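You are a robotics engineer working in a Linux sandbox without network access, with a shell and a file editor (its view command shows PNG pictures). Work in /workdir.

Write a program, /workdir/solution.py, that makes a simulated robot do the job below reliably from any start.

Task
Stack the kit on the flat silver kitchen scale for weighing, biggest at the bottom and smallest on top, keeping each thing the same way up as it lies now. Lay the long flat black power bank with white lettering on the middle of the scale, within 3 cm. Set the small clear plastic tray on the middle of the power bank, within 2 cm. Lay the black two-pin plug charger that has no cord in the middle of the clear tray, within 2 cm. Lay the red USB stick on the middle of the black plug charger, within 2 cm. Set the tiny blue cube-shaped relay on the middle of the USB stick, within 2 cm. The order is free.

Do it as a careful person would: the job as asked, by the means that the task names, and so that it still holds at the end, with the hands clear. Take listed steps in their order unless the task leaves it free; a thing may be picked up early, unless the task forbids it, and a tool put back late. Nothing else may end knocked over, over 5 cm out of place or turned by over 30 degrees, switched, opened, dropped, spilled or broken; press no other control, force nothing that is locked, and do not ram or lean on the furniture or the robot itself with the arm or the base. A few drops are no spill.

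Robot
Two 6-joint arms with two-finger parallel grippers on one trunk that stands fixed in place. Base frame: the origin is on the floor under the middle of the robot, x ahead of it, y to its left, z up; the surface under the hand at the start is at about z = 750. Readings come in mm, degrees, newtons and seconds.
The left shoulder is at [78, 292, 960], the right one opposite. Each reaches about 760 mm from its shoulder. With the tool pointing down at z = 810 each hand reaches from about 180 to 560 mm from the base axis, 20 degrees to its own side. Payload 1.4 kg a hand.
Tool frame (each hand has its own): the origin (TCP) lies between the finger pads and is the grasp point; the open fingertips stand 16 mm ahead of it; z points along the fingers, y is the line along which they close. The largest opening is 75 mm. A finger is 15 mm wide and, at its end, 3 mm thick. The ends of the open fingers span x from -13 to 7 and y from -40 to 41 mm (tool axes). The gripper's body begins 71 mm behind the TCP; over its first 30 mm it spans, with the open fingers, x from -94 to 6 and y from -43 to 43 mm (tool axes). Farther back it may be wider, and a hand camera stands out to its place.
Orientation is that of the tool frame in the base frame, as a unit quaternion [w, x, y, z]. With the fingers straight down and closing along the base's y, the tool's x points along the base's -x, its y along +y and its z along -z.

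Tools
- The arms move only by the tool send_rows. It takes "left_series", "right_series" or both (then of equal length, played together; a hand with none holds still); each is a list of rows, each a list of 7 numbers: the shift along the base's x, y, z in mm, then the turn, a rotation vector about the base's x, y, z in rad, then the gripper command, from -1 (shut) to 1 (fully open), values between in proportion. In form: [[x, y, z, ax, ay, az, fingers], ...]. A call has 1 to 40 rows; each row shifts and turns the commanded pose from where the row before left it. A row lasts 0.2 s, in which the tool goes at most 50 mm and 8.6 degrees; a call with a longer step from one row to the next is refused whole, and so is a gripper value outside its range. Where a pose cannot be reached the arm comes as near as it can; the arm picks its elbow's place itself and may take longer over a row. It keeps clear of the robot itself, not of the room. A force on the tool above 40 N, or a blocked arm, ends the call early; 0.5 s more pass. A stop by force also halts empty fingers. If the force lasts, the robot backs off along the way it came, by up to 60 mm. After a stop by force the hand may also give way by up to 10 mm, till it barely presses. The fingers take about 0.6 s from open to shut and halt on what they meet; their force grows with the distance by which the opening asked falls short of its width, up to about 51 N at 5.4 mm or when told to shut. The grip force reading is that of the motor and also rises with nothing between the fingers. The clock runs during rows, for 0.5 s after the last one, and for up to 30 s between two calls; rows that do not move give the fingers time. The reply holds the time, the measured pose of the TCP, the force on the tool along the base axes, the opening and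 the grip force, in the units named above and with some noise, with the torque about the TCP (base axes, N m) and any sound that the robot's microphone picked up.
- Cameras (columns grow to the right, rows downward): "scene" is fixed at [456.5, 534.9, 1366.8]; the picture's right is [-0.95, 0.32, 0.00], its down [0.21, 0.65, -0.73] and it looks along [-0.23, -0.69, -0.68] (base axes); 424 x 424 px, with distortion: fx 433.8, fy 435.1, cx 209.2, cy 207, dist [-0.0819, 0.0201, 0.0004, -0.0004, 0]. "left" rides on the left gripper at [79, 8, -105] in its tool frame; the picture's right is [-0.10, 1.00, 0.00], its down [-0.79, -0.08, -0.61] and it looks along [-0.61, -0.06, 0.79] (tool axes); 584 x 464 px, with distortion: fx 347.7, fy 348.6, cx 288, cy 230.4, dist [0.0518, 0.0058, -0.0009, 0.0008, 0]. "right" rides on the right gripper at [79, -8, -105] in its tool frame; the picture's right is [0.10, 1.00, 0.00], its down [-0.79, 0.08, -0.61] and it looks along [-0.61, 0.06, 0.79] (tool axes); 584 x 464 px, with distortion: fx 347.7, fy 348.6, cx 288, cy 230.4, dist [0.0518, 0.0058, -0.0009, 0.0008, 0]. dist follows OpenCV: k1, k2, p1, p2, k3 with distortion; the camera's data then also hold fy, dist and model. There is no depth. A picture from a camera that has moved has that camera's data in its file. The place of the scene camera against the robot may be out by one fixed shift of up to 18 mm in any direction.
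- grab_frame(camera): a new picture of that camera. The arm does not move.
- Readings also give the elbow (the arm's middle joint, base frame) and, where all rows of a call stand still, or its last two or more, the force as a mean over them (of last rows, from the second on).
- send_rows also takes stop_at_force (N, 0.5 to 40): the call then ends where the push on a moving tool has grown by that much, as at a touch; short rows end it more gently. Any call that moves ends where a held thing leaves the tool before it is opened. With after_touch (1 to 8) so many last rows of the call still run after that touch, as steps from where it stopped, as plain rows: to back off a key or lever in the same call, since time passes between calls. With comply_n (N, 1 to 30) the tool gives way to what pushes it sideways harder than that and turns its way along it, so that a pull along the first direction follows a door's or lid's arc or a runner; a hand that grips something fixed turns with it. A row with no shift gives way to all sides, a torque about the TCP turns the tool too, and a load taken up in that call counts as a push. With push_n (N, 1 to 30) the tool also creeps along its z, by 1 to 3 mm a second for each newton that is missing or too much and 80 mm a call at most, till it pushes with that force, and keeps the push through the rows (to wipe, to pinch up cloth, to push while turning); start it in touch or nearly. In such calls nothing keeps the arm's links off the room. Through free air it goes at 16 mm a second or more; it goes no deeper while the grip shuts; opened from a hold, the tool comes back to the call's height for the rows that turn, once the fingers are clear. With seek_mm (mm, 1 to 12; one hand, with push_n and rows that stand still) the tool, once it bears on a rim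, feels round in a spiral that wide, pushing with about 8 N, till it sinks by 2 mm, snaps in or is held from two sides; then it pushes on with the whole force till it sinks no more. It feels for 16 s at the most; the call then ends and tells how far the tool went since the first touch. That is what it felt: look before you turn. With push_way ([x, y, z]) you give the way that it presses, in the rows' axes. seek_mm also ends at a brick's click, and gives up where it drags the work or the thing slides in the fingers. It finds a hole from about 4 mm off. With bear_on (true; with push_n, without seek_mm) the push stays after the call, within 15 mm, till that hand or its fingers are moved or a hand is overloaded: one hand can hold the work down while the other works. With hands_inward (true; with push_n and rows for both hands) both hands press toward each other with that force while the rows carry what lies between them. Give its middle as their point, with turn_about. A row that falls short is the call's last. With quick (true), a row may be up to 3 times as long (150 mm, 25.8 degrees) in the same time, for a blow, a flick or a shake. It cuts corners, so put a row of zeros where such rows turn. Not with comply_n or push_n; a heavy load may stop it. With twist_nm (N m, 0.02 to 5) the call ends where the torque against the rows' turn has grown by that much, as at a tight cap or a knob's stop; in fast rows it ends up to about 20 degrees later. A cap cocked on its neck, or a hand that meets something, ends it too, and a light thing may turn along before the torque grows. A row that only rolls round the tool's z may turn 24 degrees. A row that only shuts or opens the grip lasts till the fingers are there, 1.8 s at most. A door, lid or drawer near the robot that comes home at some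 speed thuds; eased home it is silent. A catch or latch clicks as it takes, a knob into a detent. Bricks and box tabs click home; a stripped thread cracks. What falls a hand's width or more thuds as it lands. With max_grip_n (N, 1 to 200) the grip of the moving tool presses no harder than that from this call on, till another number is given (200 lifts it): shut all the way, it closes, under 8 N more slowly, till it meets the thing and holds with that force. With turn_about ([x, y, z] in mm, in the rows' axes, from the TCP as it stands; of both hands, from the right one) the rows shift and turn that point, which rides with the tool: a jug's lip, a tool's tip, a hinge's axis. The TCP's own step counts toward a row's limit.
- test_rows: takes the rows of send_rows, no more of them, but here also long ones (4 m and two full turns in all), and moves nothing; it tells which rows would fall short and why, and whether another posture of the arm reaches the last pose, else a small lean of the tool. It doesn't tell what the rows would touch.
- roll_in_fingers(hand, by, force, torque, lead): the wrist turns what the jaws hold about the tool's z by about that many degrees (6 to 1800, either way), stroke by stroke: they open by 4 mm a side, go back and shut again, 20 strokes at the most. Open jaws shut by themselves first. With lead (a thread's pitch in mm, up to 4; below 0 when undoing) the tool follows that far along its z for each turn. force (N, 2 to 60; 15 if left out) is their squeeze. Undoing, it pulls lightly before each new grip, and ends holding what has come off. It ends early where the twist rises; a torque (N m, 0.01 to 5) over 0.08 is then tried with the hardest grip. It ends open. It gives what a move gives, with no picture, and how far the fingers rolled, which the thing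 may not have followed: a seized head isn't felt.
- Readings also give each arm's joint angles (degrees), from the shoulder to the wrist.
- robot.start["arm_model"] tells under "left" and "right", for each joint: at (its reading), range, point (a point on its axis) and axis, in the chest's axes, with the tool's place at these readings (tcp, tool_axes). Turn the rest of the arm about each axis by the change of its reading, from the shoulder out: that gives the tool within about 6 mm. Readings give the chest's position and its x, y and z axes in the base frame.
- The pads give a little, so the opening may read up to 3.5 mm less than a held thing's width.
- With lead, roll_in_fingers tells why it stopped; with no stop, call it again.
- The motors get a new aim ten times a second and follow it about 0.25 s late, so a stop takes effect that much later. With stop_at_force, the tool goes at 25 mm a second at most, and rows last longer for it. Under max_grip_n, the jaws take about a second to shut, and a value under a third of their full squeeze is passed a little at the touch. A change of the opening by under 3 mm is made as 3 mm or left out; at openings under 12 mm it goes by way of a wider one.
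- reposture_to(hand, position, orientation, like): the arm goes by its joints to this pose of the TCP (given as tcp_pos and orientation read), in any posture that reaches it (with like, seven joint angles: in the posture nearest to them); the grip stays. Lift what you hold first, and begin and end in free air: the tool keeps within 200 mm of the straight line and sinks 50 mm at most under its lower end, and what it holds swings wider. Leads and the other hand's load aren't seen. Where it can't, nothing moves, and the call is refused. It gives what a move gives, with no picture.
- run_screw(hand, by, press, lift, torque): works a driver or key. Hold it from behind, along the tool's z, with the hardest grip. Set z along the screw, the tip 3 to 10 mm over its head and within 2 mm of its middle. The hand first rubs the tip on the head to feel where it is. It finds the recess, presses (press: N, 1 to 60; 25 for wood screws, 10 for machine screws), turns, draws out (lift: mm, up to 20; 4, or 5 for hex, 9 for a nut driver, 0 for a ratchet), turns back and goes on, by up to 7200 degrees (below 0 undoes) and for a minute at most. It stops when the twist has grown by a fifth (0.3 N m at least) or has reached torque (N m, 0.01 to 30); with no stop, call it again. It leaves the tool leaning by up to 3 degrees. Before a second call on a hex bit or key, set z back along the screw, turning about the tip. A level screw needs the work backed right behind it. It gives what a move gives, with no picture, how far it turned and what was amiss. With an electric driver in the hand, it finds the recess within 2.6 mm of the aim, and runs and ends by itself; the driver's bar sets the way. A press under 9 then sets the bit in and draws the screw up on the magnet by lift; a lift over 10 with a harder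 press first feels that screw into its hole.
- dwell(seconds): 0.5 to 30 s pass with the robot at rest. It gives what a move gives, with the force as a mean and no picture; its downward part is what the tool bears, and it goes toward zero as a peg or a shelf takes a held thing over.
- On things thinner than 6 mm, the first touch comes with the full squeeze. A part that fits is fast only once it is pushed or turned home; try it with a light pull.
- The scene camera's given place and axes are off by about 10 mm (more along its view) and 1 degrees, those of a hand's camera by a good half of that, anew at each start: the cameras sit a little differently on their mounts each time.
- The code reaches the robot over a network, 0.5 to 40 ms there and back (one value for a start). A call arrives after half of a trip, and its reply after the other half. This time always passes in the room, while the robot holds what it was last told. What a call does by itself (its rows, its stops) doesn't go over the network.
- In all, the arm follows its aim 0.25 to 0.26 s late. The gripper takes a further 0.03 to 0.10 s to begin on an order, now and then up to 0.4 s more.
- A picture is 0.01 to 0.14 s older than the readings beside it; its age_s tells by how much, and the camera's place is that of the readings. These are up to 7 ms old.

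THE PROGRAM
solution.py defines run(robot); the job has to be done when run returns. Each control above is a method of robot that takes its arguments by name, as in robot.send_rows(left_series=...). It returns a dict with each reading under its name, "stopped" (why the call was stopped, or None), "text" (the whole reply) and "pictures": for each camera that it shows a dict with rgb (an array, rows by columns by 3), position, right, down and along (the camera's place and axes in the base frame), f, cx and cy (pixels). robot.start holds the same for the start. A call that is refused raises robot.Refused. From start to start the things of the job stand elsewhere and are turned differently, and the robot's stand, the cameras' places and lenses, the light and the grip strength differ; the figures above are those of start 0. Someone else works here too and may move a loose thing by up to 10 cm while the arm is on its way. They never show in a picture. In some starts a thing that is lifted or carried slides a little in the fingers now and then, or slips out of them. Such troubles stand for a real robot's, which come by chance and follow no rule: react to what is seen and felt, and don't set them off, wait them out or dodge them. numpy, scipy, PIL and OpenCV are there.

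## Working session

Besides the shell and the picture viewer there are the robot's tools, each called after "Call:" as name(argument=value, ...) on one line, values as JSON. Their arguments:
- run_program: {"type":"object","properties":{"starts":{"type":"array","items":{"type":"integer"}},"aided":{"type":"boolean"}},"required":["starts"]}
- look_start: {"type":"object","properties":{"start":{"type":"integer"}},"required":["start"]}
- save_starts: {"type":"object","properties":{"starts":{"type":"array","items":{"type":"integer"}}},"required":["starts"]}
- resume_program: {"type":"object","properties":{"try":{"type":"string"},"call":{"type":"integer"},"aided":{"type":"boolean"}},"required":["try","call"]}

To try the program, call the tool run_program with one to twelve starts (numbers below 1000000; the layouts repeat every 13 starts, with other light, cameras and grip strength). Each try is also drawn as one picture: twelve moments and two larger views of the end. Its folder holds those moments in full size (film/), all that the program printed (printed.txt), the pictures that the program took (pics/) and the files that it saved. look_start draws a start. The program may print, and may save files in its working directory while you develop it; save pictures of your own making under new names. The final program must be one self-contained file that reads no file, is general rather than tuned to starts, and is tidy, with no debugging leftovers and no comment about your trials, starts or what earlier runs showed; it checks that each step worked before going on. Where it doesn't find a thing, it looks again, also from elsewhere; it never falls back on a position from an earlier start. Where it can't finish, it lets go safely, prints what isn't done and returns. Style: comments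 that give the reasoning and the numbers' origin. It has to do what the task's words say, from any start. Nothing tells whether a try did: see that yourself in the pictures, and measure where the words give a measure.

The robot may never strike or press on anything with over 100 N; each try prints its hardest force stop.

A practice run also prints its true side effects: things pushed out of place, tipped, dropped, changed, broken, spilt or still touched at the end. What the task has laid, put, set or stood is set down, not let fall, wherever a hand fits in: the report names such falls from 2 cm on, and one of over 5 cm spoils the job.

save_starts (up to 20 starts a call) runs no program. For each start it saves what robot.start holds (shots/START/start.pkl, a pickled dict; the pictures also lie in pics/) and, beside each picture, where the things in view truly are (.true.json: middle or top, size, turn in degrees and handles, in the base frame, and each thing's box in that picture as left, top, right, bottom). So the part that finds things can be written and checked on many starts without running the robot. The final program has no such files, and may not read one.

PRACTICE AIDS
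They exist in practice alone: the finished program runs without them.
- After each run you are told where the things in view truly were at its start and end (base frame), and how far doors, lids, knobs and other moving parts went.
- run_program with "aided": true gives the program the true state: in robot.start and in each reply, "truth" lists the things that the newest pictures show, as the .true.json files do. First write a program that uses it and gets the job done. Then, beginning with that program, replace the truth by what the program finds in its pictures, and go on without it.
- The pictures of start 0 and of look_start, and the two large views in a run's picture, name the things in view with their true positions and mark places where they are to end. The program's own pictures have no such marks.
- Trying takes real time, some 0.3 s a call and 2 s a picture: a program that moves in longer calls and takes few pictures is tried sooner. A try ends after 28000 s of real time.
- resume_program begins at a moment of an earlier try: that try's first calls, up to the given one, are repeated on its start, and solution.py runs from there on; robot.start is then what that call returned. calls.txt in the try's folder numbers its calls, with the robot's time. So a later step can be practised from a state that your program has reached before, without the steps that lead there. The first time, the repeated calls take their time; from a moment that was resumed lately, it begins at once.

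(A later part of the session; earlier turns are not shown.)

```bash
cd /workdir; wc -l src/*.py dev/logwrap.py; cat src/00_head.py src/10_kin.py src/20_things.py
```

```text
   89 src/00_head.py
   58 src/10_kin.py
   90 src/20_things.py
  133 src/30_view.py
  340 src/40_world.py
  156 src/45_find.py
  103 src/50_arm.py
  273 src/60_plan.py
  345 src/70_job.py
   56 dev/logwrap.py
 1643 total
"""Stack the kit on the kitchen scale: power bank, clear tray, charger, USB stick, relay.

The arms' readings are off by millimetres and degrees, so the program fits the outlines of the
things, and of its own fingers, in every picture. One filter holds the things' places together
with the errors of both arms and of all cameras. Things are stacked from the bottom up. What no
single arm can bring to the scale is passed on by way of a free spot on the desk.

Lengths are in mm. Angles are in degrees unless they are rotation vectors. Poses are 4 x 4 matrices.
"""
import collections
import contextlib
import functools
import itertools
import math
from dataclasses import dataclass

import cv2
import numpy as np

DESK = 750.0
HANDS = ("left", "right")


class Trouble(Exception):
    """A step did not work; the text says which."""


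# ---------------------------------------------------------------- poses

def pose(shift=(0, 0, 0), turn=(0, 0, 0)):
    """The pose with this place and this rotation vector (degrees)."""
    T = np.eye(4)
    T[:3, :3] = cv2.Rodrigues(np.radians(np.asarray(turn, float)))[0]
    T[:3, 3] = shift
    return T


def turn_between(A, B):
    """The rotation vector (degrees, outer axes) that turns pose A to pose B."""
    return np.degrees(cv2.Rodrigues(B[:3, :3] @ A[:3, :3].T)[0].ravel())


def nudged(T, change):
    """T turned about its own origin by change[:3] and shifted by change[3:], in the outer axes."""
    out = pose(turn=change[:3]) @ T
    out[:3, 3] = T[:3, 3] + change[3:]
    return out


def difference(A, B):
    """The change that nudges pose A to pose B."""
    return np.r_[turn_between(A, B), (B - A)[:3, 3]]


def shifted(T, shift):
    return pose(shift) @ T


def raised(T, height):
    return shifted(T, (0, 0, height))


def backed_off(T, height):
    """The tool pose drawn back along its fingers till it is that much higher."""
    return T @ pose((0, 0, height / T[2, 2]))


def apply(T, points):
    return np.asarray(points) @ T[:3, :3].T + T[:3, 3]


def yaw_of(T):
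    return math.degrees(math.atan2(T[1, 0], T[0, 0]))


def level_pose(x, y, z, yaw):
    return pose((x, y, z), (0, 0, yaw))


def hand_turn(yaw, tilt=0.0, lean=0.0):
    """Fingers down with the camera behind them, looking along yaw. A tilt swings the fingertips
    forward, away from the camera; a lean swings them to the left."""
    return (pose(turn=(0, 0, yaw)) @ pose(turn=(lean, 0, 0)) @ pose(turn=(0, -tilt, 0))
            @ np.diag([-1.0, 1.0, -1.0, 1.0]))


inverse = np.linalg.inv


# ---------------------------------------------------------------- the arms' geometry

# From robot.start["arm_model"]: each of the six joints as its place in the link before it and its
# axis. Angles count from an arm that stands straight up, alike for both arms.
ARM_FOOT = {"left": (60.0, 300.0, 960.0), "right": (60.0, -300.0, 960.0)}
LINKS = (((0, 0, 0), 2), ((20, 0, 0), 1), ((0, 0, 264), 1), ((-60, 0, 245), 1), ((0, 0, 74), 0),
         ((0, 0, 0), 2))
WRIST_TO_TCP = (43.6, 0.0, 166.4)
# The joints' ranges, less a few degrees for corrections. The elbow is straight at 13.8 degrees.
JOINT_LOW = np.array([-120, -80, 30, -84, -80, -114])
JOINT_HIGH = np.array([120, 112, 168, 84, 80, 114])


def link_poses(hand, joints):
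    """The poses of the six joints and, last, of the tool."""
    T, out = pose(ARM_FOOT[hand]), []
    for (shift, axis), angle in zip(LINKS, joints):
        T = T @ pose(shift, np.eye(3)[axis] * angle)
        out.append(T)
    return out + [T @ pose(WRIST_TO_TCP)]


def joints_for(hand, T):
    """The joint angles for a tool pose, elbow up. Beyond reach, the elbow comes out straight."""
    wrist = T[:3, 3] - T[:3, :3] @ WRIST_TO_TCP - ARM_FOOT[hand]
    swing = math.atan2(wrist[1], wrist[0])
    outward = np.array([math.cos(swing), math.sin(swing), 0.0])
    across = np.array([-outward[1], outward[0], 0.0])
    x_axis, y_axis, z_axis = T[:3, :3].T
    pitch = math.atan2(z_axis @ outward, z_axis[2]) % (2 * math.pi)
    upper, fore, crank = 264.0, math.hypot(60, 245), math.atan2(60, 245)
    far = wrist @ outward - 20 - 74 * math.sin(pitch)
    high = wrist[2] - 74 * math.cos(pitch)
    bend = math.acos(np.clip((far ** 2 + high ** 2 - upper ** 2 - fore ** 2) / (2 * upper * fore), -1, 1))
    shoulder = math.atan2(far, high) - math.atan2(fore * math.sin(bend), upper + fore * math.cos(bend))
    hinge = outward * math.cos(pitch) - np.array([0, 0, math.sin(pitch)])
    return np.degrees([swing, shoulder, bend + crank, pitch - shoulder - bend - crank,
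                       -math.asin(z_axis @ across), math.atan2(-(y_axis @ hinge), x_axis @ hinge)])


@functools.lru_cache(64)
def hand_levers(hand, joints):
    """The lever (m) with which the hand's weight turns each joint."""
    *links, tool = link_poses(hand, joints)
    middle = apply(tool, (-30, 0, -100))
    return np.array([np.cross(middle - T[:3, 3], (0, 0, -0.001)) @ T[:3, axis] for T, (_, axis) in zip(links, LINKS)])


def within_range(joints, slack):
    return bool(np.all((joints >= JOINT_LOW - slack) & (joints <= JOINT_HIGH + slack)))


def read_pose(reply, hand):
    w, *v = reply[hand + "_orientation"]
    size = np.linalg.norm(v)
    return pose(reply[hand + "_tcp_pos"], np.array(v) / size * math.degrees(2 * math.atan2(size, w)))


# ---------------------------------------------------------------- the things

def rounded_box(half_length, half_width, low, high, corner, edge):
    """Points on a box whose upright corners and level edges are rounded with these two radii."""
    points = []
    for middle, up in ((low + edge, -1), (high - edge, 1)):
        for rise, around, x, y in itertools.product(np.radians([0, 30, 60, 90]), np.radians(range(0, 91, 18)),
                                                    (1, -1), (1, -1)):
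            radius = corner - edge + edge * math.cos(rise)
            points.append((x * (half_length - corner + radius * math.cos(around)),
                           y * (half_width - corner + radius * math.sin(around)),
                           middle + up * edge * math.sin(rise)))
    return np.array(points)


@dataclass(eq=False)
class Thing:
    """A thing's frame has its origin under the middle of its body, x along its length and z up."""
    name: str
    size: tuple             # length, width and height of the body, without pins or plug
    shape: tuple            # the rounded box that makes its outline in a picture
    shade: tuple            # weights of red, green and blue whose sum drops from inside the outline to outside
    tone: tuple             # its log brightness, redness and blueness against the wood beside it
    tone_spread: tuple
    deck: float             # the height at which it carries the next thing
    tolerance: float = 20   # how far from the middle of its support the task lets it lie
    grip_yaws: tuple = (0, 180)   # 0 and 180 close the fingers across it, 90 and 270 along it
    tip_height: float = 2   # of the fingertips over its underside
    force: float = 15       # N, of the grip
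    most_lean: float = 12   # of the fingers; more squeezes a round or a wide thing out of them
    off_middle: tuple = ()  # other places along it where it can be taken
    clear: bool = False
    prong_length: float = 0
    prongs: tuple = ()      # (y, z) of a line on a pin or the plug, and y of the bare desk on either side of it
    prong_votes: float = 0  # above zero where the pictures show the prongs at its +x end
    parent: object = None   # what carries it: another thing, a hand's name, or None for the desk
    anchor: object = None   # its pose on the parent, before the filter's correction; None while it is lost
    last: object = None     # its pose when it was lost

    def __post_init__(self):
        self.body = rounded_box(*self.shape)
        self.low, self.high = self.body.min(0), self.body.max(0)

    def along(self, share):
        """The pose on its underside that lies this share of the prongs' length from the middle, toward them."""
        return pose((share * math.copysign(self.prong_length, self.prong_votes), 0, 0))


def rests_on(thing):
    """The things under it."""
    return [thing.parent, *rests_on(thing.parent)] if isinstance(thing.parent, Thing) else []


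def make_things():
    """The scale and the kit in the order of the stack. Sizes and colours are measured in pictures."""
    return [
        Thing("kitchen scale", (220, 170, 18), (109.3, 84.1, 11.5, 18, 19, 1),
              None, (0, -0.18, 0.2), (2, 0.12, 0.12), deck=18),
        Thing("power bank", (140, 68, 16), (69.8, 33.8, 0, 15.9, 8, 5),
              (-1, 0, 0.35), (-0.65, -0.12, 0.14), (0.5, 0.13, 0.11), deck=16, tolerance=30, force=45,
              most_lean=5),
        Thing("clear tray", (85, 50, 24), (42.3, 24.8, 0, 24, 5, 0.5),
              (-0.6, 0, 1), (-0.18, -0.07, 0.12), (0.18, 0.06, 0.06), deck=4, tip_height=4, force=12, most_lean=5,
              off_middle=(18, -18), clear=True),
        # The tray leaves the fingers no room beside the charger, so they take it by its ends, over the pins.
        Thing("plug charger", (43, 36, 24), (21.3, 17.7, 0, 23.5, 6, 3.4),
              (-1, 0, 0.35), (-0.7, -0.1, 0.12), (0.5, 0.13, 0.11), deck=24, grip_yaws=(90, 270), tip_height=15,
              force=25, prong_length=19, prongs=((9.7, 12, 3, 16), (-9.7, 12, -3, -16))),
        Thing("USB stick", (45, 18, 9), (22.2, 9.1, 0, 9.1, 3.9, 3.6),
              (0.4, -1, 0), (-0.25, 0.6, 0.11), (0.5, 0.28, 0.12), deck=9, tip_height=1.5, most_lean=5,
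              off_middle=(12, -12), prong_length=13, prongs=((3, 6.8, -15, 15), (-3, 6.8, -15, 15))),
        Thing("relay", (19, 15.5, 15), (9.4, 7.7, 0, 15, 0.3, 0.3),
              (-1, 0, 0.8), (-0.3, -0.48, 0.66), (0.55, 0.25, 0.28), deck=15, grip_yaws=(0, 90, 180, 270),
              tip_height=3, force=12, most_lean=30),
    ]


# The tall clear box that stands on the left of the desk, with its lid: depth, width, height.
TALL_BOX = (150, 262, 212)

# A finger's outline as the hand's camera sees it, in tool axes with y counted from the pad (measured):
# root, knee, outer and inner corner of the tip, the tip's far corner, and the far edge's upper end.
FINGER = np.array([(10.3, 22.5, -53.6), (9.55, 6.66, -13.7), (8.35, 2.58, 15.1), (7.13, 0.2, 15.9),
                   (-4.34, -0.06, 14.6), (-48.3, 1.2, -38.2)])


def finger(width, side):
    return (FINGER + (0, width / 2, 0)) * (1, side, 1)
```

```bash
cd /workdir; cat src/30_view.py src/40_world.py
```

```text
# ---------------------------------------------------------------- one picture

def camera_pose(picture):
    T = pose(picture["position"])
    left, _, right = np.linalg.svd(np.array([picture["right"], picture["down"], picture["along"]]).T)
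    T[:3, :3] = left @ right
    return T


def sample(image, pixels):
    """The image's values at pixels of any shape (..., 2); zero outside of it."""
    count = pixels.size // 2
    sheet = np.zeros((count // 256 + 1, 256, 2), np.float32)    # remap wants the pixels laid out as a picture
    sheet.reshape(-1, 2)[:count] = pixels.reshape(-1, 2)
    values = cv2.remap(image, sheet, None, cv2.INTER_LINEAR)
    return values.reshape(-1, *image.shape[2:])[:count].reshape(pixels.shape[:-1] + image.shape[2:])


class View:
    """A picture with its lens. Points are in the camera's axes."""

    def __init__(self, camera, picture, joints):
        self.camera, self.picture, self.joints = camera, picture, joints
        self.rgb = cv2.GaussianBlur(picture["rgb"].astype(np.float32), (0, 0), 0.7)
        # Differences of logarithms change little with the light and with the camera's colour cast.
        red, green, blue = cv2.split(np.log(cv2.GaussianBlur(self.rgb, (0, 0), 0.8) + 4))
        self.tones = cv2.merge([green, red - green, blue - green])
        self.grain = 2.5 * np.median(np.abs(self.rgb - cv2.GaussianBlur(self.rgb, (0, 0), 1.2)))
        self.wood_tone = np.median(self.tones, axis=(0, 1))
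        self.wood = np.zeros_like(green)                     # how much each pixel looks like the desk
        self.open = np.zeros(green.shape, np.uint8)          # 1 where the picture shows the room
        self.open[4:-4, 4:-4] = 1

    def learn_wood(self, desk):
        """Most of the given points on the desk are bare wood. Shadows darken it but keep its hue."""
        pixels = self.pixels(desk)
        seen = sample(self.tones, pixels)[self.shows(pixels)]
        if len(seen):
            self.wood_tone = np.median(seen, axis=0)
            off = (self.tones - self.wood_tone - (-0.15, 0.03, 0)) / (0.9, 0.2, 0.13)
            self.wood = np.exp(-0.25 * np.square(np.square(off).sum(-1))).astype(np.float32)

    def likeness(self, thing, inner, outer, slack=1.0):
        """How well (0 to 1) the colour at the inner pixels fits the thing, against the wood at the outer
        pixels or, with None, against the picture's wood as a whole."""
        wood = self.wood_tone if outer is None else sample(self.tones, outer)
        off = (sample(self.tones, inner) - wood - thing.tone) / thing.tone_spread
        return np.exp(-0.5 * np.square(off / slack).sum(-1))

    def pixels(self, points):
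        lens = self.picture
        depth = np.maximum(points[..., 2], 1)
        x, y = np.clip(points[..., 0] / depth, -3, 3), np.clip(points[..., 1] / depth, -3, 3)
        k1, k2, p1, p2, _ = lens["dist"]
        r2 = x * x + y * y
        radial = 1 + r2 * (k1 + r2 * k2)
        return np.stack([lens["f"] * (x * radial + 2 * p1 * x * y + p2 * (r2 + 2 * x * x)) + lens["cx"],
                         lens["fy"] * (y * radial + 2 * p2 * x * y + p1 * (r2 + 2 * y * y)) + lens["cy"]], -1)

    def shows(self, pixels):
        return sample(self.open, pixels) > 0

    def mask_gripper(self, tool, width):
        """Shut out the hand's own fingers and all that lies behind their roots."""
        shapes = [np.array([(8, -90, -50), (8, 90, -50), (-60, 90, -90), (-60, -90, -90)])]
        for side in (1, -1):
            edge = finger(width, side)
            heel = edge[5] + (0, 0, -25)
            shapes += [edge[1:5], np.array([edge[0], edge[1], edge[4], edge[5], heel])]
        covered = np.zeros_like(self.open)
        for shape in shapes:
            cv2.fillConvexPoly(covered, cv2.convexHull(self.pixels(apply(tool, shape)).astype(np.int32)), 1)
        self.open[cv2.dilate(covered, np.ones((11, 11), np.uint8)) > 0] = 0

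    def line(self, corners, count):
        """Points spaced evenly in the picture along a chain of corners: the points, their pixels,
        and the normals in the picture that point to the chain's left."""
        rays = np.c_[corners[:, :2], np.ones(len(corners))] / np.maximum(corners[:, 2:], 1)
        along = np.r_[0, np.cumsum(np.linalg.norm(np.diff(rays[:, :2], axis=0), axis=1))]
        ends = []
        for part in (0.5, 0.51):
            at = np.array([np.interp((np.arange(count) + part) / count * along[-1], along, r) for r in rays.T]).T
            ends.append(np.c_[at[:, :2], np.ones(count)] / at[:, 2:])
        pixels = self.pixels(ends[0])
        step = self.pixels(ends[1]) - pixels
        step /= np.linalg.norm(step, axis=1, keepdims=True) + 1e-12
        return ends[0], pixels, step[:, ::-1] * (1, -1)

    def outline(self, body, count=None):
        """The same for the rim of a convex body, with the normals pointing outward."""
        flat = (body[:, :2] / np.maximum(body[:, 2:], 1)).astype(np.float32)
        ring = cv2.convexHull(flat, returnPoints=False)[:, 0]
        count = count or int(np.clip(cv2.arcLength(flat[ring], True) * self.picture["f"] / 5, 16, 160))
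        return self.line(body[np.r_[ring, ring[0]]], count)

    def edge_profiles(self, pixels, normals, shade, reach):
        """Half-pixel steps along each normal, and at each the merit of an edge there (0.5 for a faint one,
        3 at the most) and its exact place. The given shade counts most, but gloss can turn it round."""
        steps = np.arange(-math.ceil(reach) - 1, math.ceil(reach) + 1.1, 0.5)
        spots = pixels[:, None] + normals[:, None] * steps[:, None]
        across = normals[:, None, ::-1] * (1, -1)
        profile = sum(sample(self.rgb, spots + across * k) for k in (-2, -0.7, 0.7, 2)) / 4
        fall = profile[:, :-2] - profile[:, 2:]
        size = np.linalg.norm(fall, axis=2)
        fall = 0.6 * size if shade is None else np.maximum(fall @ np.array(shade, np.float32), 0.3 * size)
        before, top, after = fall[:, :-2], fall[:, 1:-1], fall[:, 2:]
        peak = (top >= before) & (top > after) & self.shows(spots[:, 2:-2])
        strength = np.minimum(peak * top / np.hypot(0.02 * (profile[:, 2:-2].mean(2) + 20), self.grain), 9)
        places = steps[2:-2] + 0.25 * np.clip((before - after) / np.minimum(before - 2 * top + after, -1e-6), -1, 1)
        return steps[2:-2], strength ** 3.5 / (strength ** 3 + 1), places

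    def edges(self, pixels, normals, shade, reach):
        """For each pixel, how far along its normal the best edge within reach lies, and how sure (0 to 1) it is."""
        steps, merit, places = self.edge_profiles(pixels, normals, shade, reach)
        best = np.arange(len(pixels)), (merit * np.exp(-0.5 * (steps / reach) ** 2)).argmax(1)
        return places[best], np.minimum(merit[best], 1)


def pixel_slopes(view, points, origin):
    """How the points' pixels move (n x 2 x 6) as their body is nudged about its origin."""
    moves = [np.cross(np.radians(axis), points - origin) for axis in np.eye(3)] + list(np.eye(3))
    return np.stack([(view.pixels(points + 0.01 * move) - view.pixels(points)) / 0.01 for move in moves], -1)


def behind(points, T, thing):
    """Which points (camera axes) are hidden by a thing that has the pose T in the camera."""
    back = inverse(T)
    eye, ray = back[:3, 3], apply(back, points) - back[:3, 3] + 1e-9
    low, high = (thing.low - (1, 1, -1) - eye) / ray, (thing.high + (1, 1, 0.5) - eye) / ray
    enter, leave = np.minimum(low, high).max(1), np.maximum(low, high).min(1)
    return (enter < leave) & (enter < 1) & (leave > 0)


# ---------------------------------------------------------------- what is known of the room

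# What may be wrong in an arm's readings, as (expected values, standard deviations). Poses are a turn in
# degrees and a shift. The sizes come from fitting this model to pictures of things at known places.
ARM_ERRORS = {
    "foot": ([0, -0.7, 0, 0, 0, 0], [0.6, 0.7, 0.6, 15, 15, 15]),
    "joints": ([0] * 6, [0.5, 0.7, 0.7, 3, 3, 3]),
    "sag": ([0, 1.5, 0.4, 8, 7.5, 0], [0.01, 0.8, 0.8, 3, 3, 3]),     # degrees per metre of the hand's lever
    "mount": ([0] * 6, [0.4, 0.4, 0.4, 6, 6, 6]),
    "rest": ([0] * 6, [0.12, 0.12, 0.12, 0.6, 0.6, 0.6]),      # unexplained; changes as the arm moves
}
SCENE_ERRORS = ([0] * 6, [1, 1, 1, 12, 12, 12])
MATCH = 0.5    # the share of an outline that has to lie on edges for the thing to count as seen there


def point_weight(pixels):
    """Errors along one outline hang together, so it counts as 25 points at the most."""
    return min(1, 5 / math.sqrt(len(pixels)))


class World:
    """A Kalman filter over the errors of the arms and cameras and the poses of the things."""

    def __init__(self, start, arms):
        self.arms, self.things = arms, make_things()
        self.scene = camera_pose(start["pictures"]["scene"])
        self.mounts = {h: inverse(read_pose(start, h)) @ camera_pose(start["pictures"][h]) for h in HANDS}
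        self.last_looked = {h: arms[h].joints for h in HANDS}
        priors = {(h, part): prior for h in HANDS for part, prior in ARM_ERRORS.items()}
        priors["scene"] = SCENE_ERRORS
        priors.update({thing: ([0] * 6, [1] * 6) for thing in self.things})
        self.slot = {key: slice(6 * i, 6 * i + 6) for i, key in enumerate(priors)}
        self.state = np.concatenate([mean for mean, _ in priors.values()]).astype(float)
        self.cov = np.diag(np.concatenate([spread for _, spread in priors.values()]) ** 2.0)
        # However wrong the joints are, the fingertips lie within some millimetres of their reading.
        for hand in HANDS:
            joints = joints_for(hand, shifted(hand_turn(0), (380, ARM_FOOT[hand][1] * 0.7, 850)))
            (T,), (slopes,) = self.linearised(lambda x: [self.tool(hand, x, joints)], self.state)
            miss = (link_poses(hand, joints)[-1] - T)[:3, 3]
            self.state, self.cov = self.corrected(self.state, slopes[3:] / 8, miss / 8)

    # -- poses, for the best estimate or for another state x

    def tool(self, hand, x=None, joints=None):
        """Where the tool truly is when the joints read so (as they do now, if left out)."""
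        x = self.state if x is None else x
        joints = self.arms[hand].joints if joints is None else joints
        foot, offsets, sag, _, rest = (x[self.slot[hand, part]] for part in ARM_ERRORS)
        T = link_poses(hand, joints + offsets + sag * hand_levers(hand, tuple(joints)))[-1]
        base = pose(ARM_FOOT[hand])
        return nudged(nudged(base, foot) @ inverse(base) @ T, rest)

    def joints_to_read(self, hand, T):
        """What the joints have to read for the tool to be truly at T."""
        foot, offsets, sag, _, rest = (self.state[self.slot[hand, part]] for part in ARM_ERRORS)
        base = pose(ARM_FOOT[hand])
        joints = joints_for(hand, base @ inverse(nudged(base, foot)) @ nudged(T, -rest)) - offsets
        return joints - sag * hand_levers(hand, tuple(joints))

    def mount(self, hand, x):
        return nudged(self.mounts[hand], x[self.slot[hand, "mount"]])

    def camera(self, view, x=None):
        x = self.state if x is None else x
        if view.camera == "scene":
            return nudged(self.scene, x[self.slot["scene"]])
        return self.tool(view.camera, x, view.joints) @ self.mount(view.camera, x)

    def frame(self, carrier, x=None):
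        """The pose of a thing, of a hand's tool, or (None) of the room."""
        x = self.state if x is None else x
        if carrier is None:
            return np.eye(4)
        if carrier in HANDS:
            return self.tool(carrier, x)
        return self.frame(carrier.parent, x) @ carrier.anchor @ nudged(np.eye(4), x[self.slot[carrier]])

    def bounds(self, thing):
        """The pose and size of the box round the whole thing, with its pins or plug."""
        length, width, height = thing.size
        return self.frame(thing) @ thing.along(0.5), (length + thing.prong_length, width, height)

    @property
    def known(self):
        return [thing for thing in self.things if thing.anchor is not None]

    def is_loaded(self, thing):
        return any(other.parent is thing for other in self.things)

    # -- the filter

    def linearised(self, poses_for, x):
        """Some poses at the state x, and for each how it changes with the state (6 x n)."""
        poses = poses_for(x)
        slopes = [[difference(A, B) / 0.02 for A, B in zip(poses, poses_for(x + step))]
                  for step in np.eye(len(x)) * 0.02]
        return poses, np.transpose(slopes, (1, 2, 0))

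    def corrected(self, x, slopes, misses):
        """State and covariance after measurements of unit variance that were linearised at x."""
        information = slopes.T @ slopes
        cov = np.linalg.solve(np.eye(len(x)) + self.cov @ information, self.cov)
        cov = (cov + cov.T) / 2
        return self.state + cov @ slopes.T @ (misses + slopes @ (x - self.state)), cov

    def loosen(self, key, spread, keep=1.0):
        """Keep that share of a part of the state and add fresh doubt to it."""
        slot = self.slot[key]
        self.state[slot] *= keep
        self.cov[slot] *= keep
        self.cov[:, slot] *= keep
        self.cov[slot, slot] += np.diag(np.square(spread))

    def put(self, thing, parent, T, spread):
        """Forget where the thing was: it is at T, carried by the parent."""
        thing.parent, thing.anchor = parent, inverse(self.frame(parent)) @ T
        self.loosen(thing, spread, keep=0.0)

    def lose(self, thing):
        """Where the thing is, and what lay on it, is no longer known."""
        for above in self.known:
            if above.parent is thing:
                self.lose(above)
        thing.last, thing.parent, thing.anchor = self.frame(thing), None, None

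    def spotted(self, thing, support, T, view):
        """A search found the thing at T. That holds against the camera, wherever this truly is."""
        self.put(thing, support, T, (0.05, 0.05, 10, 50, 50, 0.05))
        (seen,), (slopes,) = self.linearised(
            lambda x: [inverse(self.camera(view, x)) @ self.frame(thing, x)], self.state)
        across = slopes[3:5] - np.outer(seen[:2, 3] / seen[2, 3], slopes[5])
        self.state, self.cov = self.corrected(self.state, across / 2.5, np.zeros(2))

    # -- pictures

    def view(self, camera, picture):
        """Make a picture that was just taken ready for use."""
        view = View(camera, picture, self.arms[camera].joints if camera in HANDS else None)
        if camera in HANDS:
            # The unexplained error is a new one after some 30 degrees of travel in the joints.
            keep = math.exp(-np.abs(view.joints - self.last_looked[camera]).sum() / 30) * 0.97
            self.loosen((camera, "rest"), np.array(ARM_ERRORS["rest"][1]) * math.sqrt(1 - keep ** 2), keep)
            self.last_looked[camera] = view.joints
            if not self.knows_mount(camera):
                self.fit_fingers(view)
            view.mask_gripper(inverse(self.mount(camera, self.state)), self.arms[camera].width)
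        strip = np.mgrid[390:570:6, -560:400:6, DESK:DESK + 1].reshape(3, -1).T
        view.learn_wood(apply(inverse(self.camera(view)), strip))
        return view

    def knows_mount(self, hand):
        return np.diag(self.cov)[self.slot[hand, "mount"]].sum() < 20

    def fit_fingers(self, view):
        """The fingers are fixed to the tool, so their outline tells how the camera sits on it."""
        hand = view.camera

        def outline(tool):
            lines = []
            for side in (1, -1):
                edge = apply(tool, finger(self.arms[hand].width, side))
                for i, first, last, count in ((0, 0.25, 0.97, 16), (1, 0.08, 0.92, 10), (2, 0.2, 0.8, 2),
                                              (3, 0.2, 0.85, 5), (4, 0.02, 0.6, 22)):
                    ends = np.array([edge[i] + (edge[i + 1] - edge[i]) * part for part in (first, last)])
                    lines.append(view.line(ends[::-side], count))
            return [np.concatenate(part) for part in zip(*lines)]

        x, slot = self.state.copy(), self.slot[hand, "mount"]
        if not self.knows_mount(hand):
            points, _, normals = outline(inverse(self.mount(hand, x)))
            shifts = np.mgrid[-18:19:1.5, -18:19:1.5, -21:22:3].reshape(3, -1).T
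            pixels = view.pixels(points - shifts[:, None])
            red = cv2.GaussianBlur(view.tones[..., 0] + view.tones[..., 1], (0, 0), 1)
            score = np.tanh(3 * (sample(red, pixels + 3 * normals) - sample(red, pixels - 3 * normals)))
            best = shifts[(score * view.shows(pixels)).mean(1).argmax()]
            x[slot][3:] += self.mount(hand, x)[:3, :3] @ best
        for reach in (6, 4, 2, 2):
            (tool,), (slopes,) = self.linearised(lambda x: [inverse(self.mount(hand, x))], x)
            points, pixels, normals = outline(tool)
            offsets, sure = view.edges(pixels, normals, (-1, -0.3, 0), reach)
            rows = np.einsum("nij,ni->nj", pixel_slopes(view, points, tool[:3, 3]), normals) @ slopes
            weights = 0.7 * (sure > 0.9) / np.hypot(1, offsets / (reach / 4))
            x, cov = self.corrected(x, rows * weights[:, None], offsets * weights)
        share = np.mean((np.abs(offsets) < 1) & (sure > 0.9))
        if share > 0.7:
            self.state, self.cov = x, cov
        return share

    def _outlines(self, view, things, x):
        """For each thing, the part of its outline that the picture should show: pixels, normals,
        the pixels' slopes against the state, and the share of the whole outline."""
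        def in_camera(x):
            back = inverse(self.camera(view, x))
            return [back @ self.frame(thing, x) for thing in self.known]

        poses, slopes = (dict(zip(self.known, part)) for part in self.linearised(in_camera, x))
        found = {}
        for thing in things:
            body = apply(poses[thing], thing.body)
            if body[:, 2].min() < 20:
                continue
            points, pixels, normals = view.outline(body)
            seen = view.shows(pixels)
            for other in self.known:
                if other is not thing and not other.clear and other is not thing.parent:
                    seen &= ~behind(points, poses[other], other)
            if seen.sum() >= 8:
                moves = pixel_slopes(view, points[seen], poses[thing][:3, 3]) @ slopes[thing]
                found[thing] = pixels[seen], normals[seen], moves, seen.mean()
        return found

    def _rough_match(self, view, things):
        """A state that brings the outlines near their places: the best on a grid along the three
        directions in which the doubt of the state moves them the most."""
        outlines = self._outlines(view, [thing for thing in things if thing.parent is None], self.state)
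        if not outlines:
            return self.state
        root = np.linalg.cholesky(self.cov + 1e-9 * np.eye(len(self.cov)))
        moves = np.concatenate([m.reshape(-1, len(root)) / math.sqrt(len(m) * len(outlines))
                                for _, _, m, _ in outlines.values()]) @ root
        _, spreads, ways = np.linalg.svd(moves, full_matrices=False)
        halves = np.minimum(spreads[:3] * 3.5 / 3, (24, 24, 12)).astype(int)     # steps of some 3 pixels
        grid = np.array(list(itertools.product(*[np.linspace(-3.5, 3.5, 2 * n + 1) * (n > 0) for n in halves])))
        changes = root @ ways[:3].T
        score = -0.015 * np.square(grid).sum(1)
        for thing, (pixels, normals, moves, share) in outlines.items():
            few = slice(None, None, max(1, len(pixels) // 24))
            spots = pixels[few] + np.einsum("nik,gk->gni", moves[few] @ changes, grid)
            inner, outer = spots - 3 * normals[few], spots + 4 * normals[few]
            score += share * (view.likeness(thing, inner, outer) * view.shows(inner) * view.shows(outer)).mean(1)
        return self.state + changes @ grid[score.argmax()]

    def _edge_match(self, view, things, x):
        """Draw many states from the doubt, pull the outlines of each onto the nearest edges and keep the
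        best. A single pull would often end on a wrong edge, of which clear and glossy things have many."""
        outlines = self._outlines(view, things, x)
        if not outlines:
            return x
        root = np.linalg.cholesky(self.cov + 1e-9 * np.eye(len(x)))
        slopes = np.concatenate([np.einsum("nij,ni->nj", moves, normals) for _, normals, moves, _ in outlines.values()]) @ root
        weights = np.concatenate([np.full(len(pixels), point_weight(pixels)) for pixels, *_ in outlines.values()])
        ways = np.linalg.svd(slopes * weights[:, None], full_matrices=False)[2][:14]
        slopes, start = slopes @ ways.T, ways @ np.linalg.solve(root, x - self.state)
        reach = min(4 + 3 * np.linalg.norm(slopes, axis=1).max(), 45)
        profiles = [view.edge_profiles(pixels, normals, thing.shade, reach) for thing, (pixels, normals, *_) in outlines.items()]
        steps, merit = profiles[0][0], np.concatenate([profile[1] for profile in profiles])

        def at(table, states):
            index = np.clip(np.rint(2 * ((states - start) @ slopes.T - steps[0])), 0, len(steps) - 1)
            return table[np.arange(len(table)), index.astype(int)]

        draws = np.random.default_rng(0).normal(size=(600, len(start))) * np.linspace(0, 1.3, 600)[:, None]
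        states = draws + start * (np.arange(600) % 2)[:, None]
        for blur, keep in ((3, 150), (1.8, 50), (1, 1)):
            kernel = np.exp(-0.5 * ((steps[:, None] - steps) / blur) ** 2)
            nearness = merit @ kernel + 0.15
            pull = merit @ (kernel * (steps[:, None] - steps)) / nearness
            gain = weights ** 2 / blur ** 2
            inverse_stiffness = inverse(slopes.T * gain @ slopes + np.eye(len(start)))
            for _ in range(4):
                states = states + (at(pull, states) * gain @ slopes - states) @ inverse_stiffness
            scores = np.log(at(nearness, states)) @ weights ** 2 - np.square(states).sum(1)
            states = states[np.argsort(-scores)[:keep]]
        return x + root @ ways.T @ (states[0] - start)

    def _fine_match(self, view, things, x):
        """Bring the outlines onto the edges. Returns the state, its covariance and, for each thing, the
        share of its outline in view and the share of that which lies on an edge."""
        x, cov, shares = self._edge_match(view, things, x), self.cov, {}
        for reach in (3, 2, 2):
            rows, misses, shares = [], [], {}
            for thing, (pixels, normals, moves, seen) in self._outlines(view, things, x).items():
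                offsets, sure = view.edges(pixels, normals, thing.shade, reach)
                weights = point_weight(pixels) * sure / np.hypot(0.7, offsets / (reach / 2.5))
                rows.append(np.einsum("nij,ni->nj", moves, normals) * weights[:, None])
                misses.append(offsets * weights)
                shares[thing] = seen, np.mean(sure * np.exp(-0.5 * (offsets / 1.2) ** 2))
            if rows:
                x, cov = self.corrected(x, np.concatenate(rows), np.concatenate(misses))
        return x, cov, shares

    def fit(self, view, things=None):
        """Fit the things' outlines to the picture and learn from those that match. Returns the shares
        of all that the picture should show."""
        things, report = self.known if things is None else things, {}
        while things:
            x, cov, shares = self._fine_match(view, things, self._rough_match(view, things))
            report.update(shares)
            if all(matched >= MATCH for _, matched in shares.values()):
                self.state, self.cov = x, cov
                for thing in shares:
                    self._vote_on_prongs(view, thing)
                break
            things = sorted(shares, key=lambda thing: shares[thing][1])[1:]
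        return report

    def allow_for_move(self, view, thing, spread):
        """Add that much doubt to the thing's pose, if its outline then matches clearly better."""
        def share():
            return self._fine_match(view, [thing], self.state)[2].get(thing, (0, 1))[1]

        still, cov = share(), self.cov.copy()
        self.loosen(thing, spread)
        if still < 0.9 and share() > max(still + 0.08, MATCH + 0.1):
            return True
        self.cov = cov
        return False

    def adopt(self, thing, support, T, view):
        """Take over what a search found, if the outline bears it out. A search can't tell the yaw of a
        nearly square thing, so several are tried."""
        before, trials = (self.state.copy(), self.cov.copy(), thing.parent, thing.anchor, thing.prong_votes), []
        if thing.anchor is not None and self.frame(thing)[:2, 0] @ T[:2, 0] < 0:
            T = T @ pose(turn=(0, 0, 180))      # so that what it carries keeps its side
        for yaw in range(0, 180, 30) if thing.size[0] < 1.25 * thing.size[1] else [0]:
            self.spotted(thing, support, T @ pose(turn=(0, 0, yaw)), view)
            x, cov, shares = self._fine_match(view, [thing], self.state)
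            trials.append((shares.get(thing, (0, 0))[1], (x, cov, support, thing.anchor, 0.0)))
            self.state, self.cov = before[0].copy(), before[1].copy()
        share, after = max(trials, key=lambda trial: trial[0])
        self.state, self.cov, thing.parent, thing.anchor, thing.prong_votes = after if share >= MATCH else before
        if share >= MATCH:
            self._vote_on_prongs(view, thing)
        return share >= MATCH

    def _vote_on_prongs(self, view, thing):
        """At the end that has the pins or the plug, their lines differ from what lies on both sides."""
        if not thing.prongs or (thing.parent is not None and abs(thing.prong_votes) > 0.5):
            return
        T = inverse(self.camera(view)) @ self.frame(thing)
        lengths = thing.size[0] / 2 + thing.prong_length * np.linspace(0.3, 0.85, 6)
        pixels = view.pixels(apply(T, [[[(end * x, y, z) for y in (middle, *sides)]
                                        for x in lengths for middle, z, *sides in thing.prongs] for end in (1, -1)]))
        tones = sample(view.tones, pixels) * (1, 3, 3)
        ridge = ((tones[:, :, 0] - tones[:, :, 1]) * (tones[:, :, 0] - tones[:, :, 2])).sum(-1)
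        # Bare wood has no ridges at all, so an end that is hidden counts as a faint one.
        plus, minus = np.where(view.shows(pixels).all(2), np.sqrt(np.clip(ridge, 0, 0.25)), 0.12).mean(1)
        thing.prong_votes += (plus - minus) * 200 / T[2, 3]
```

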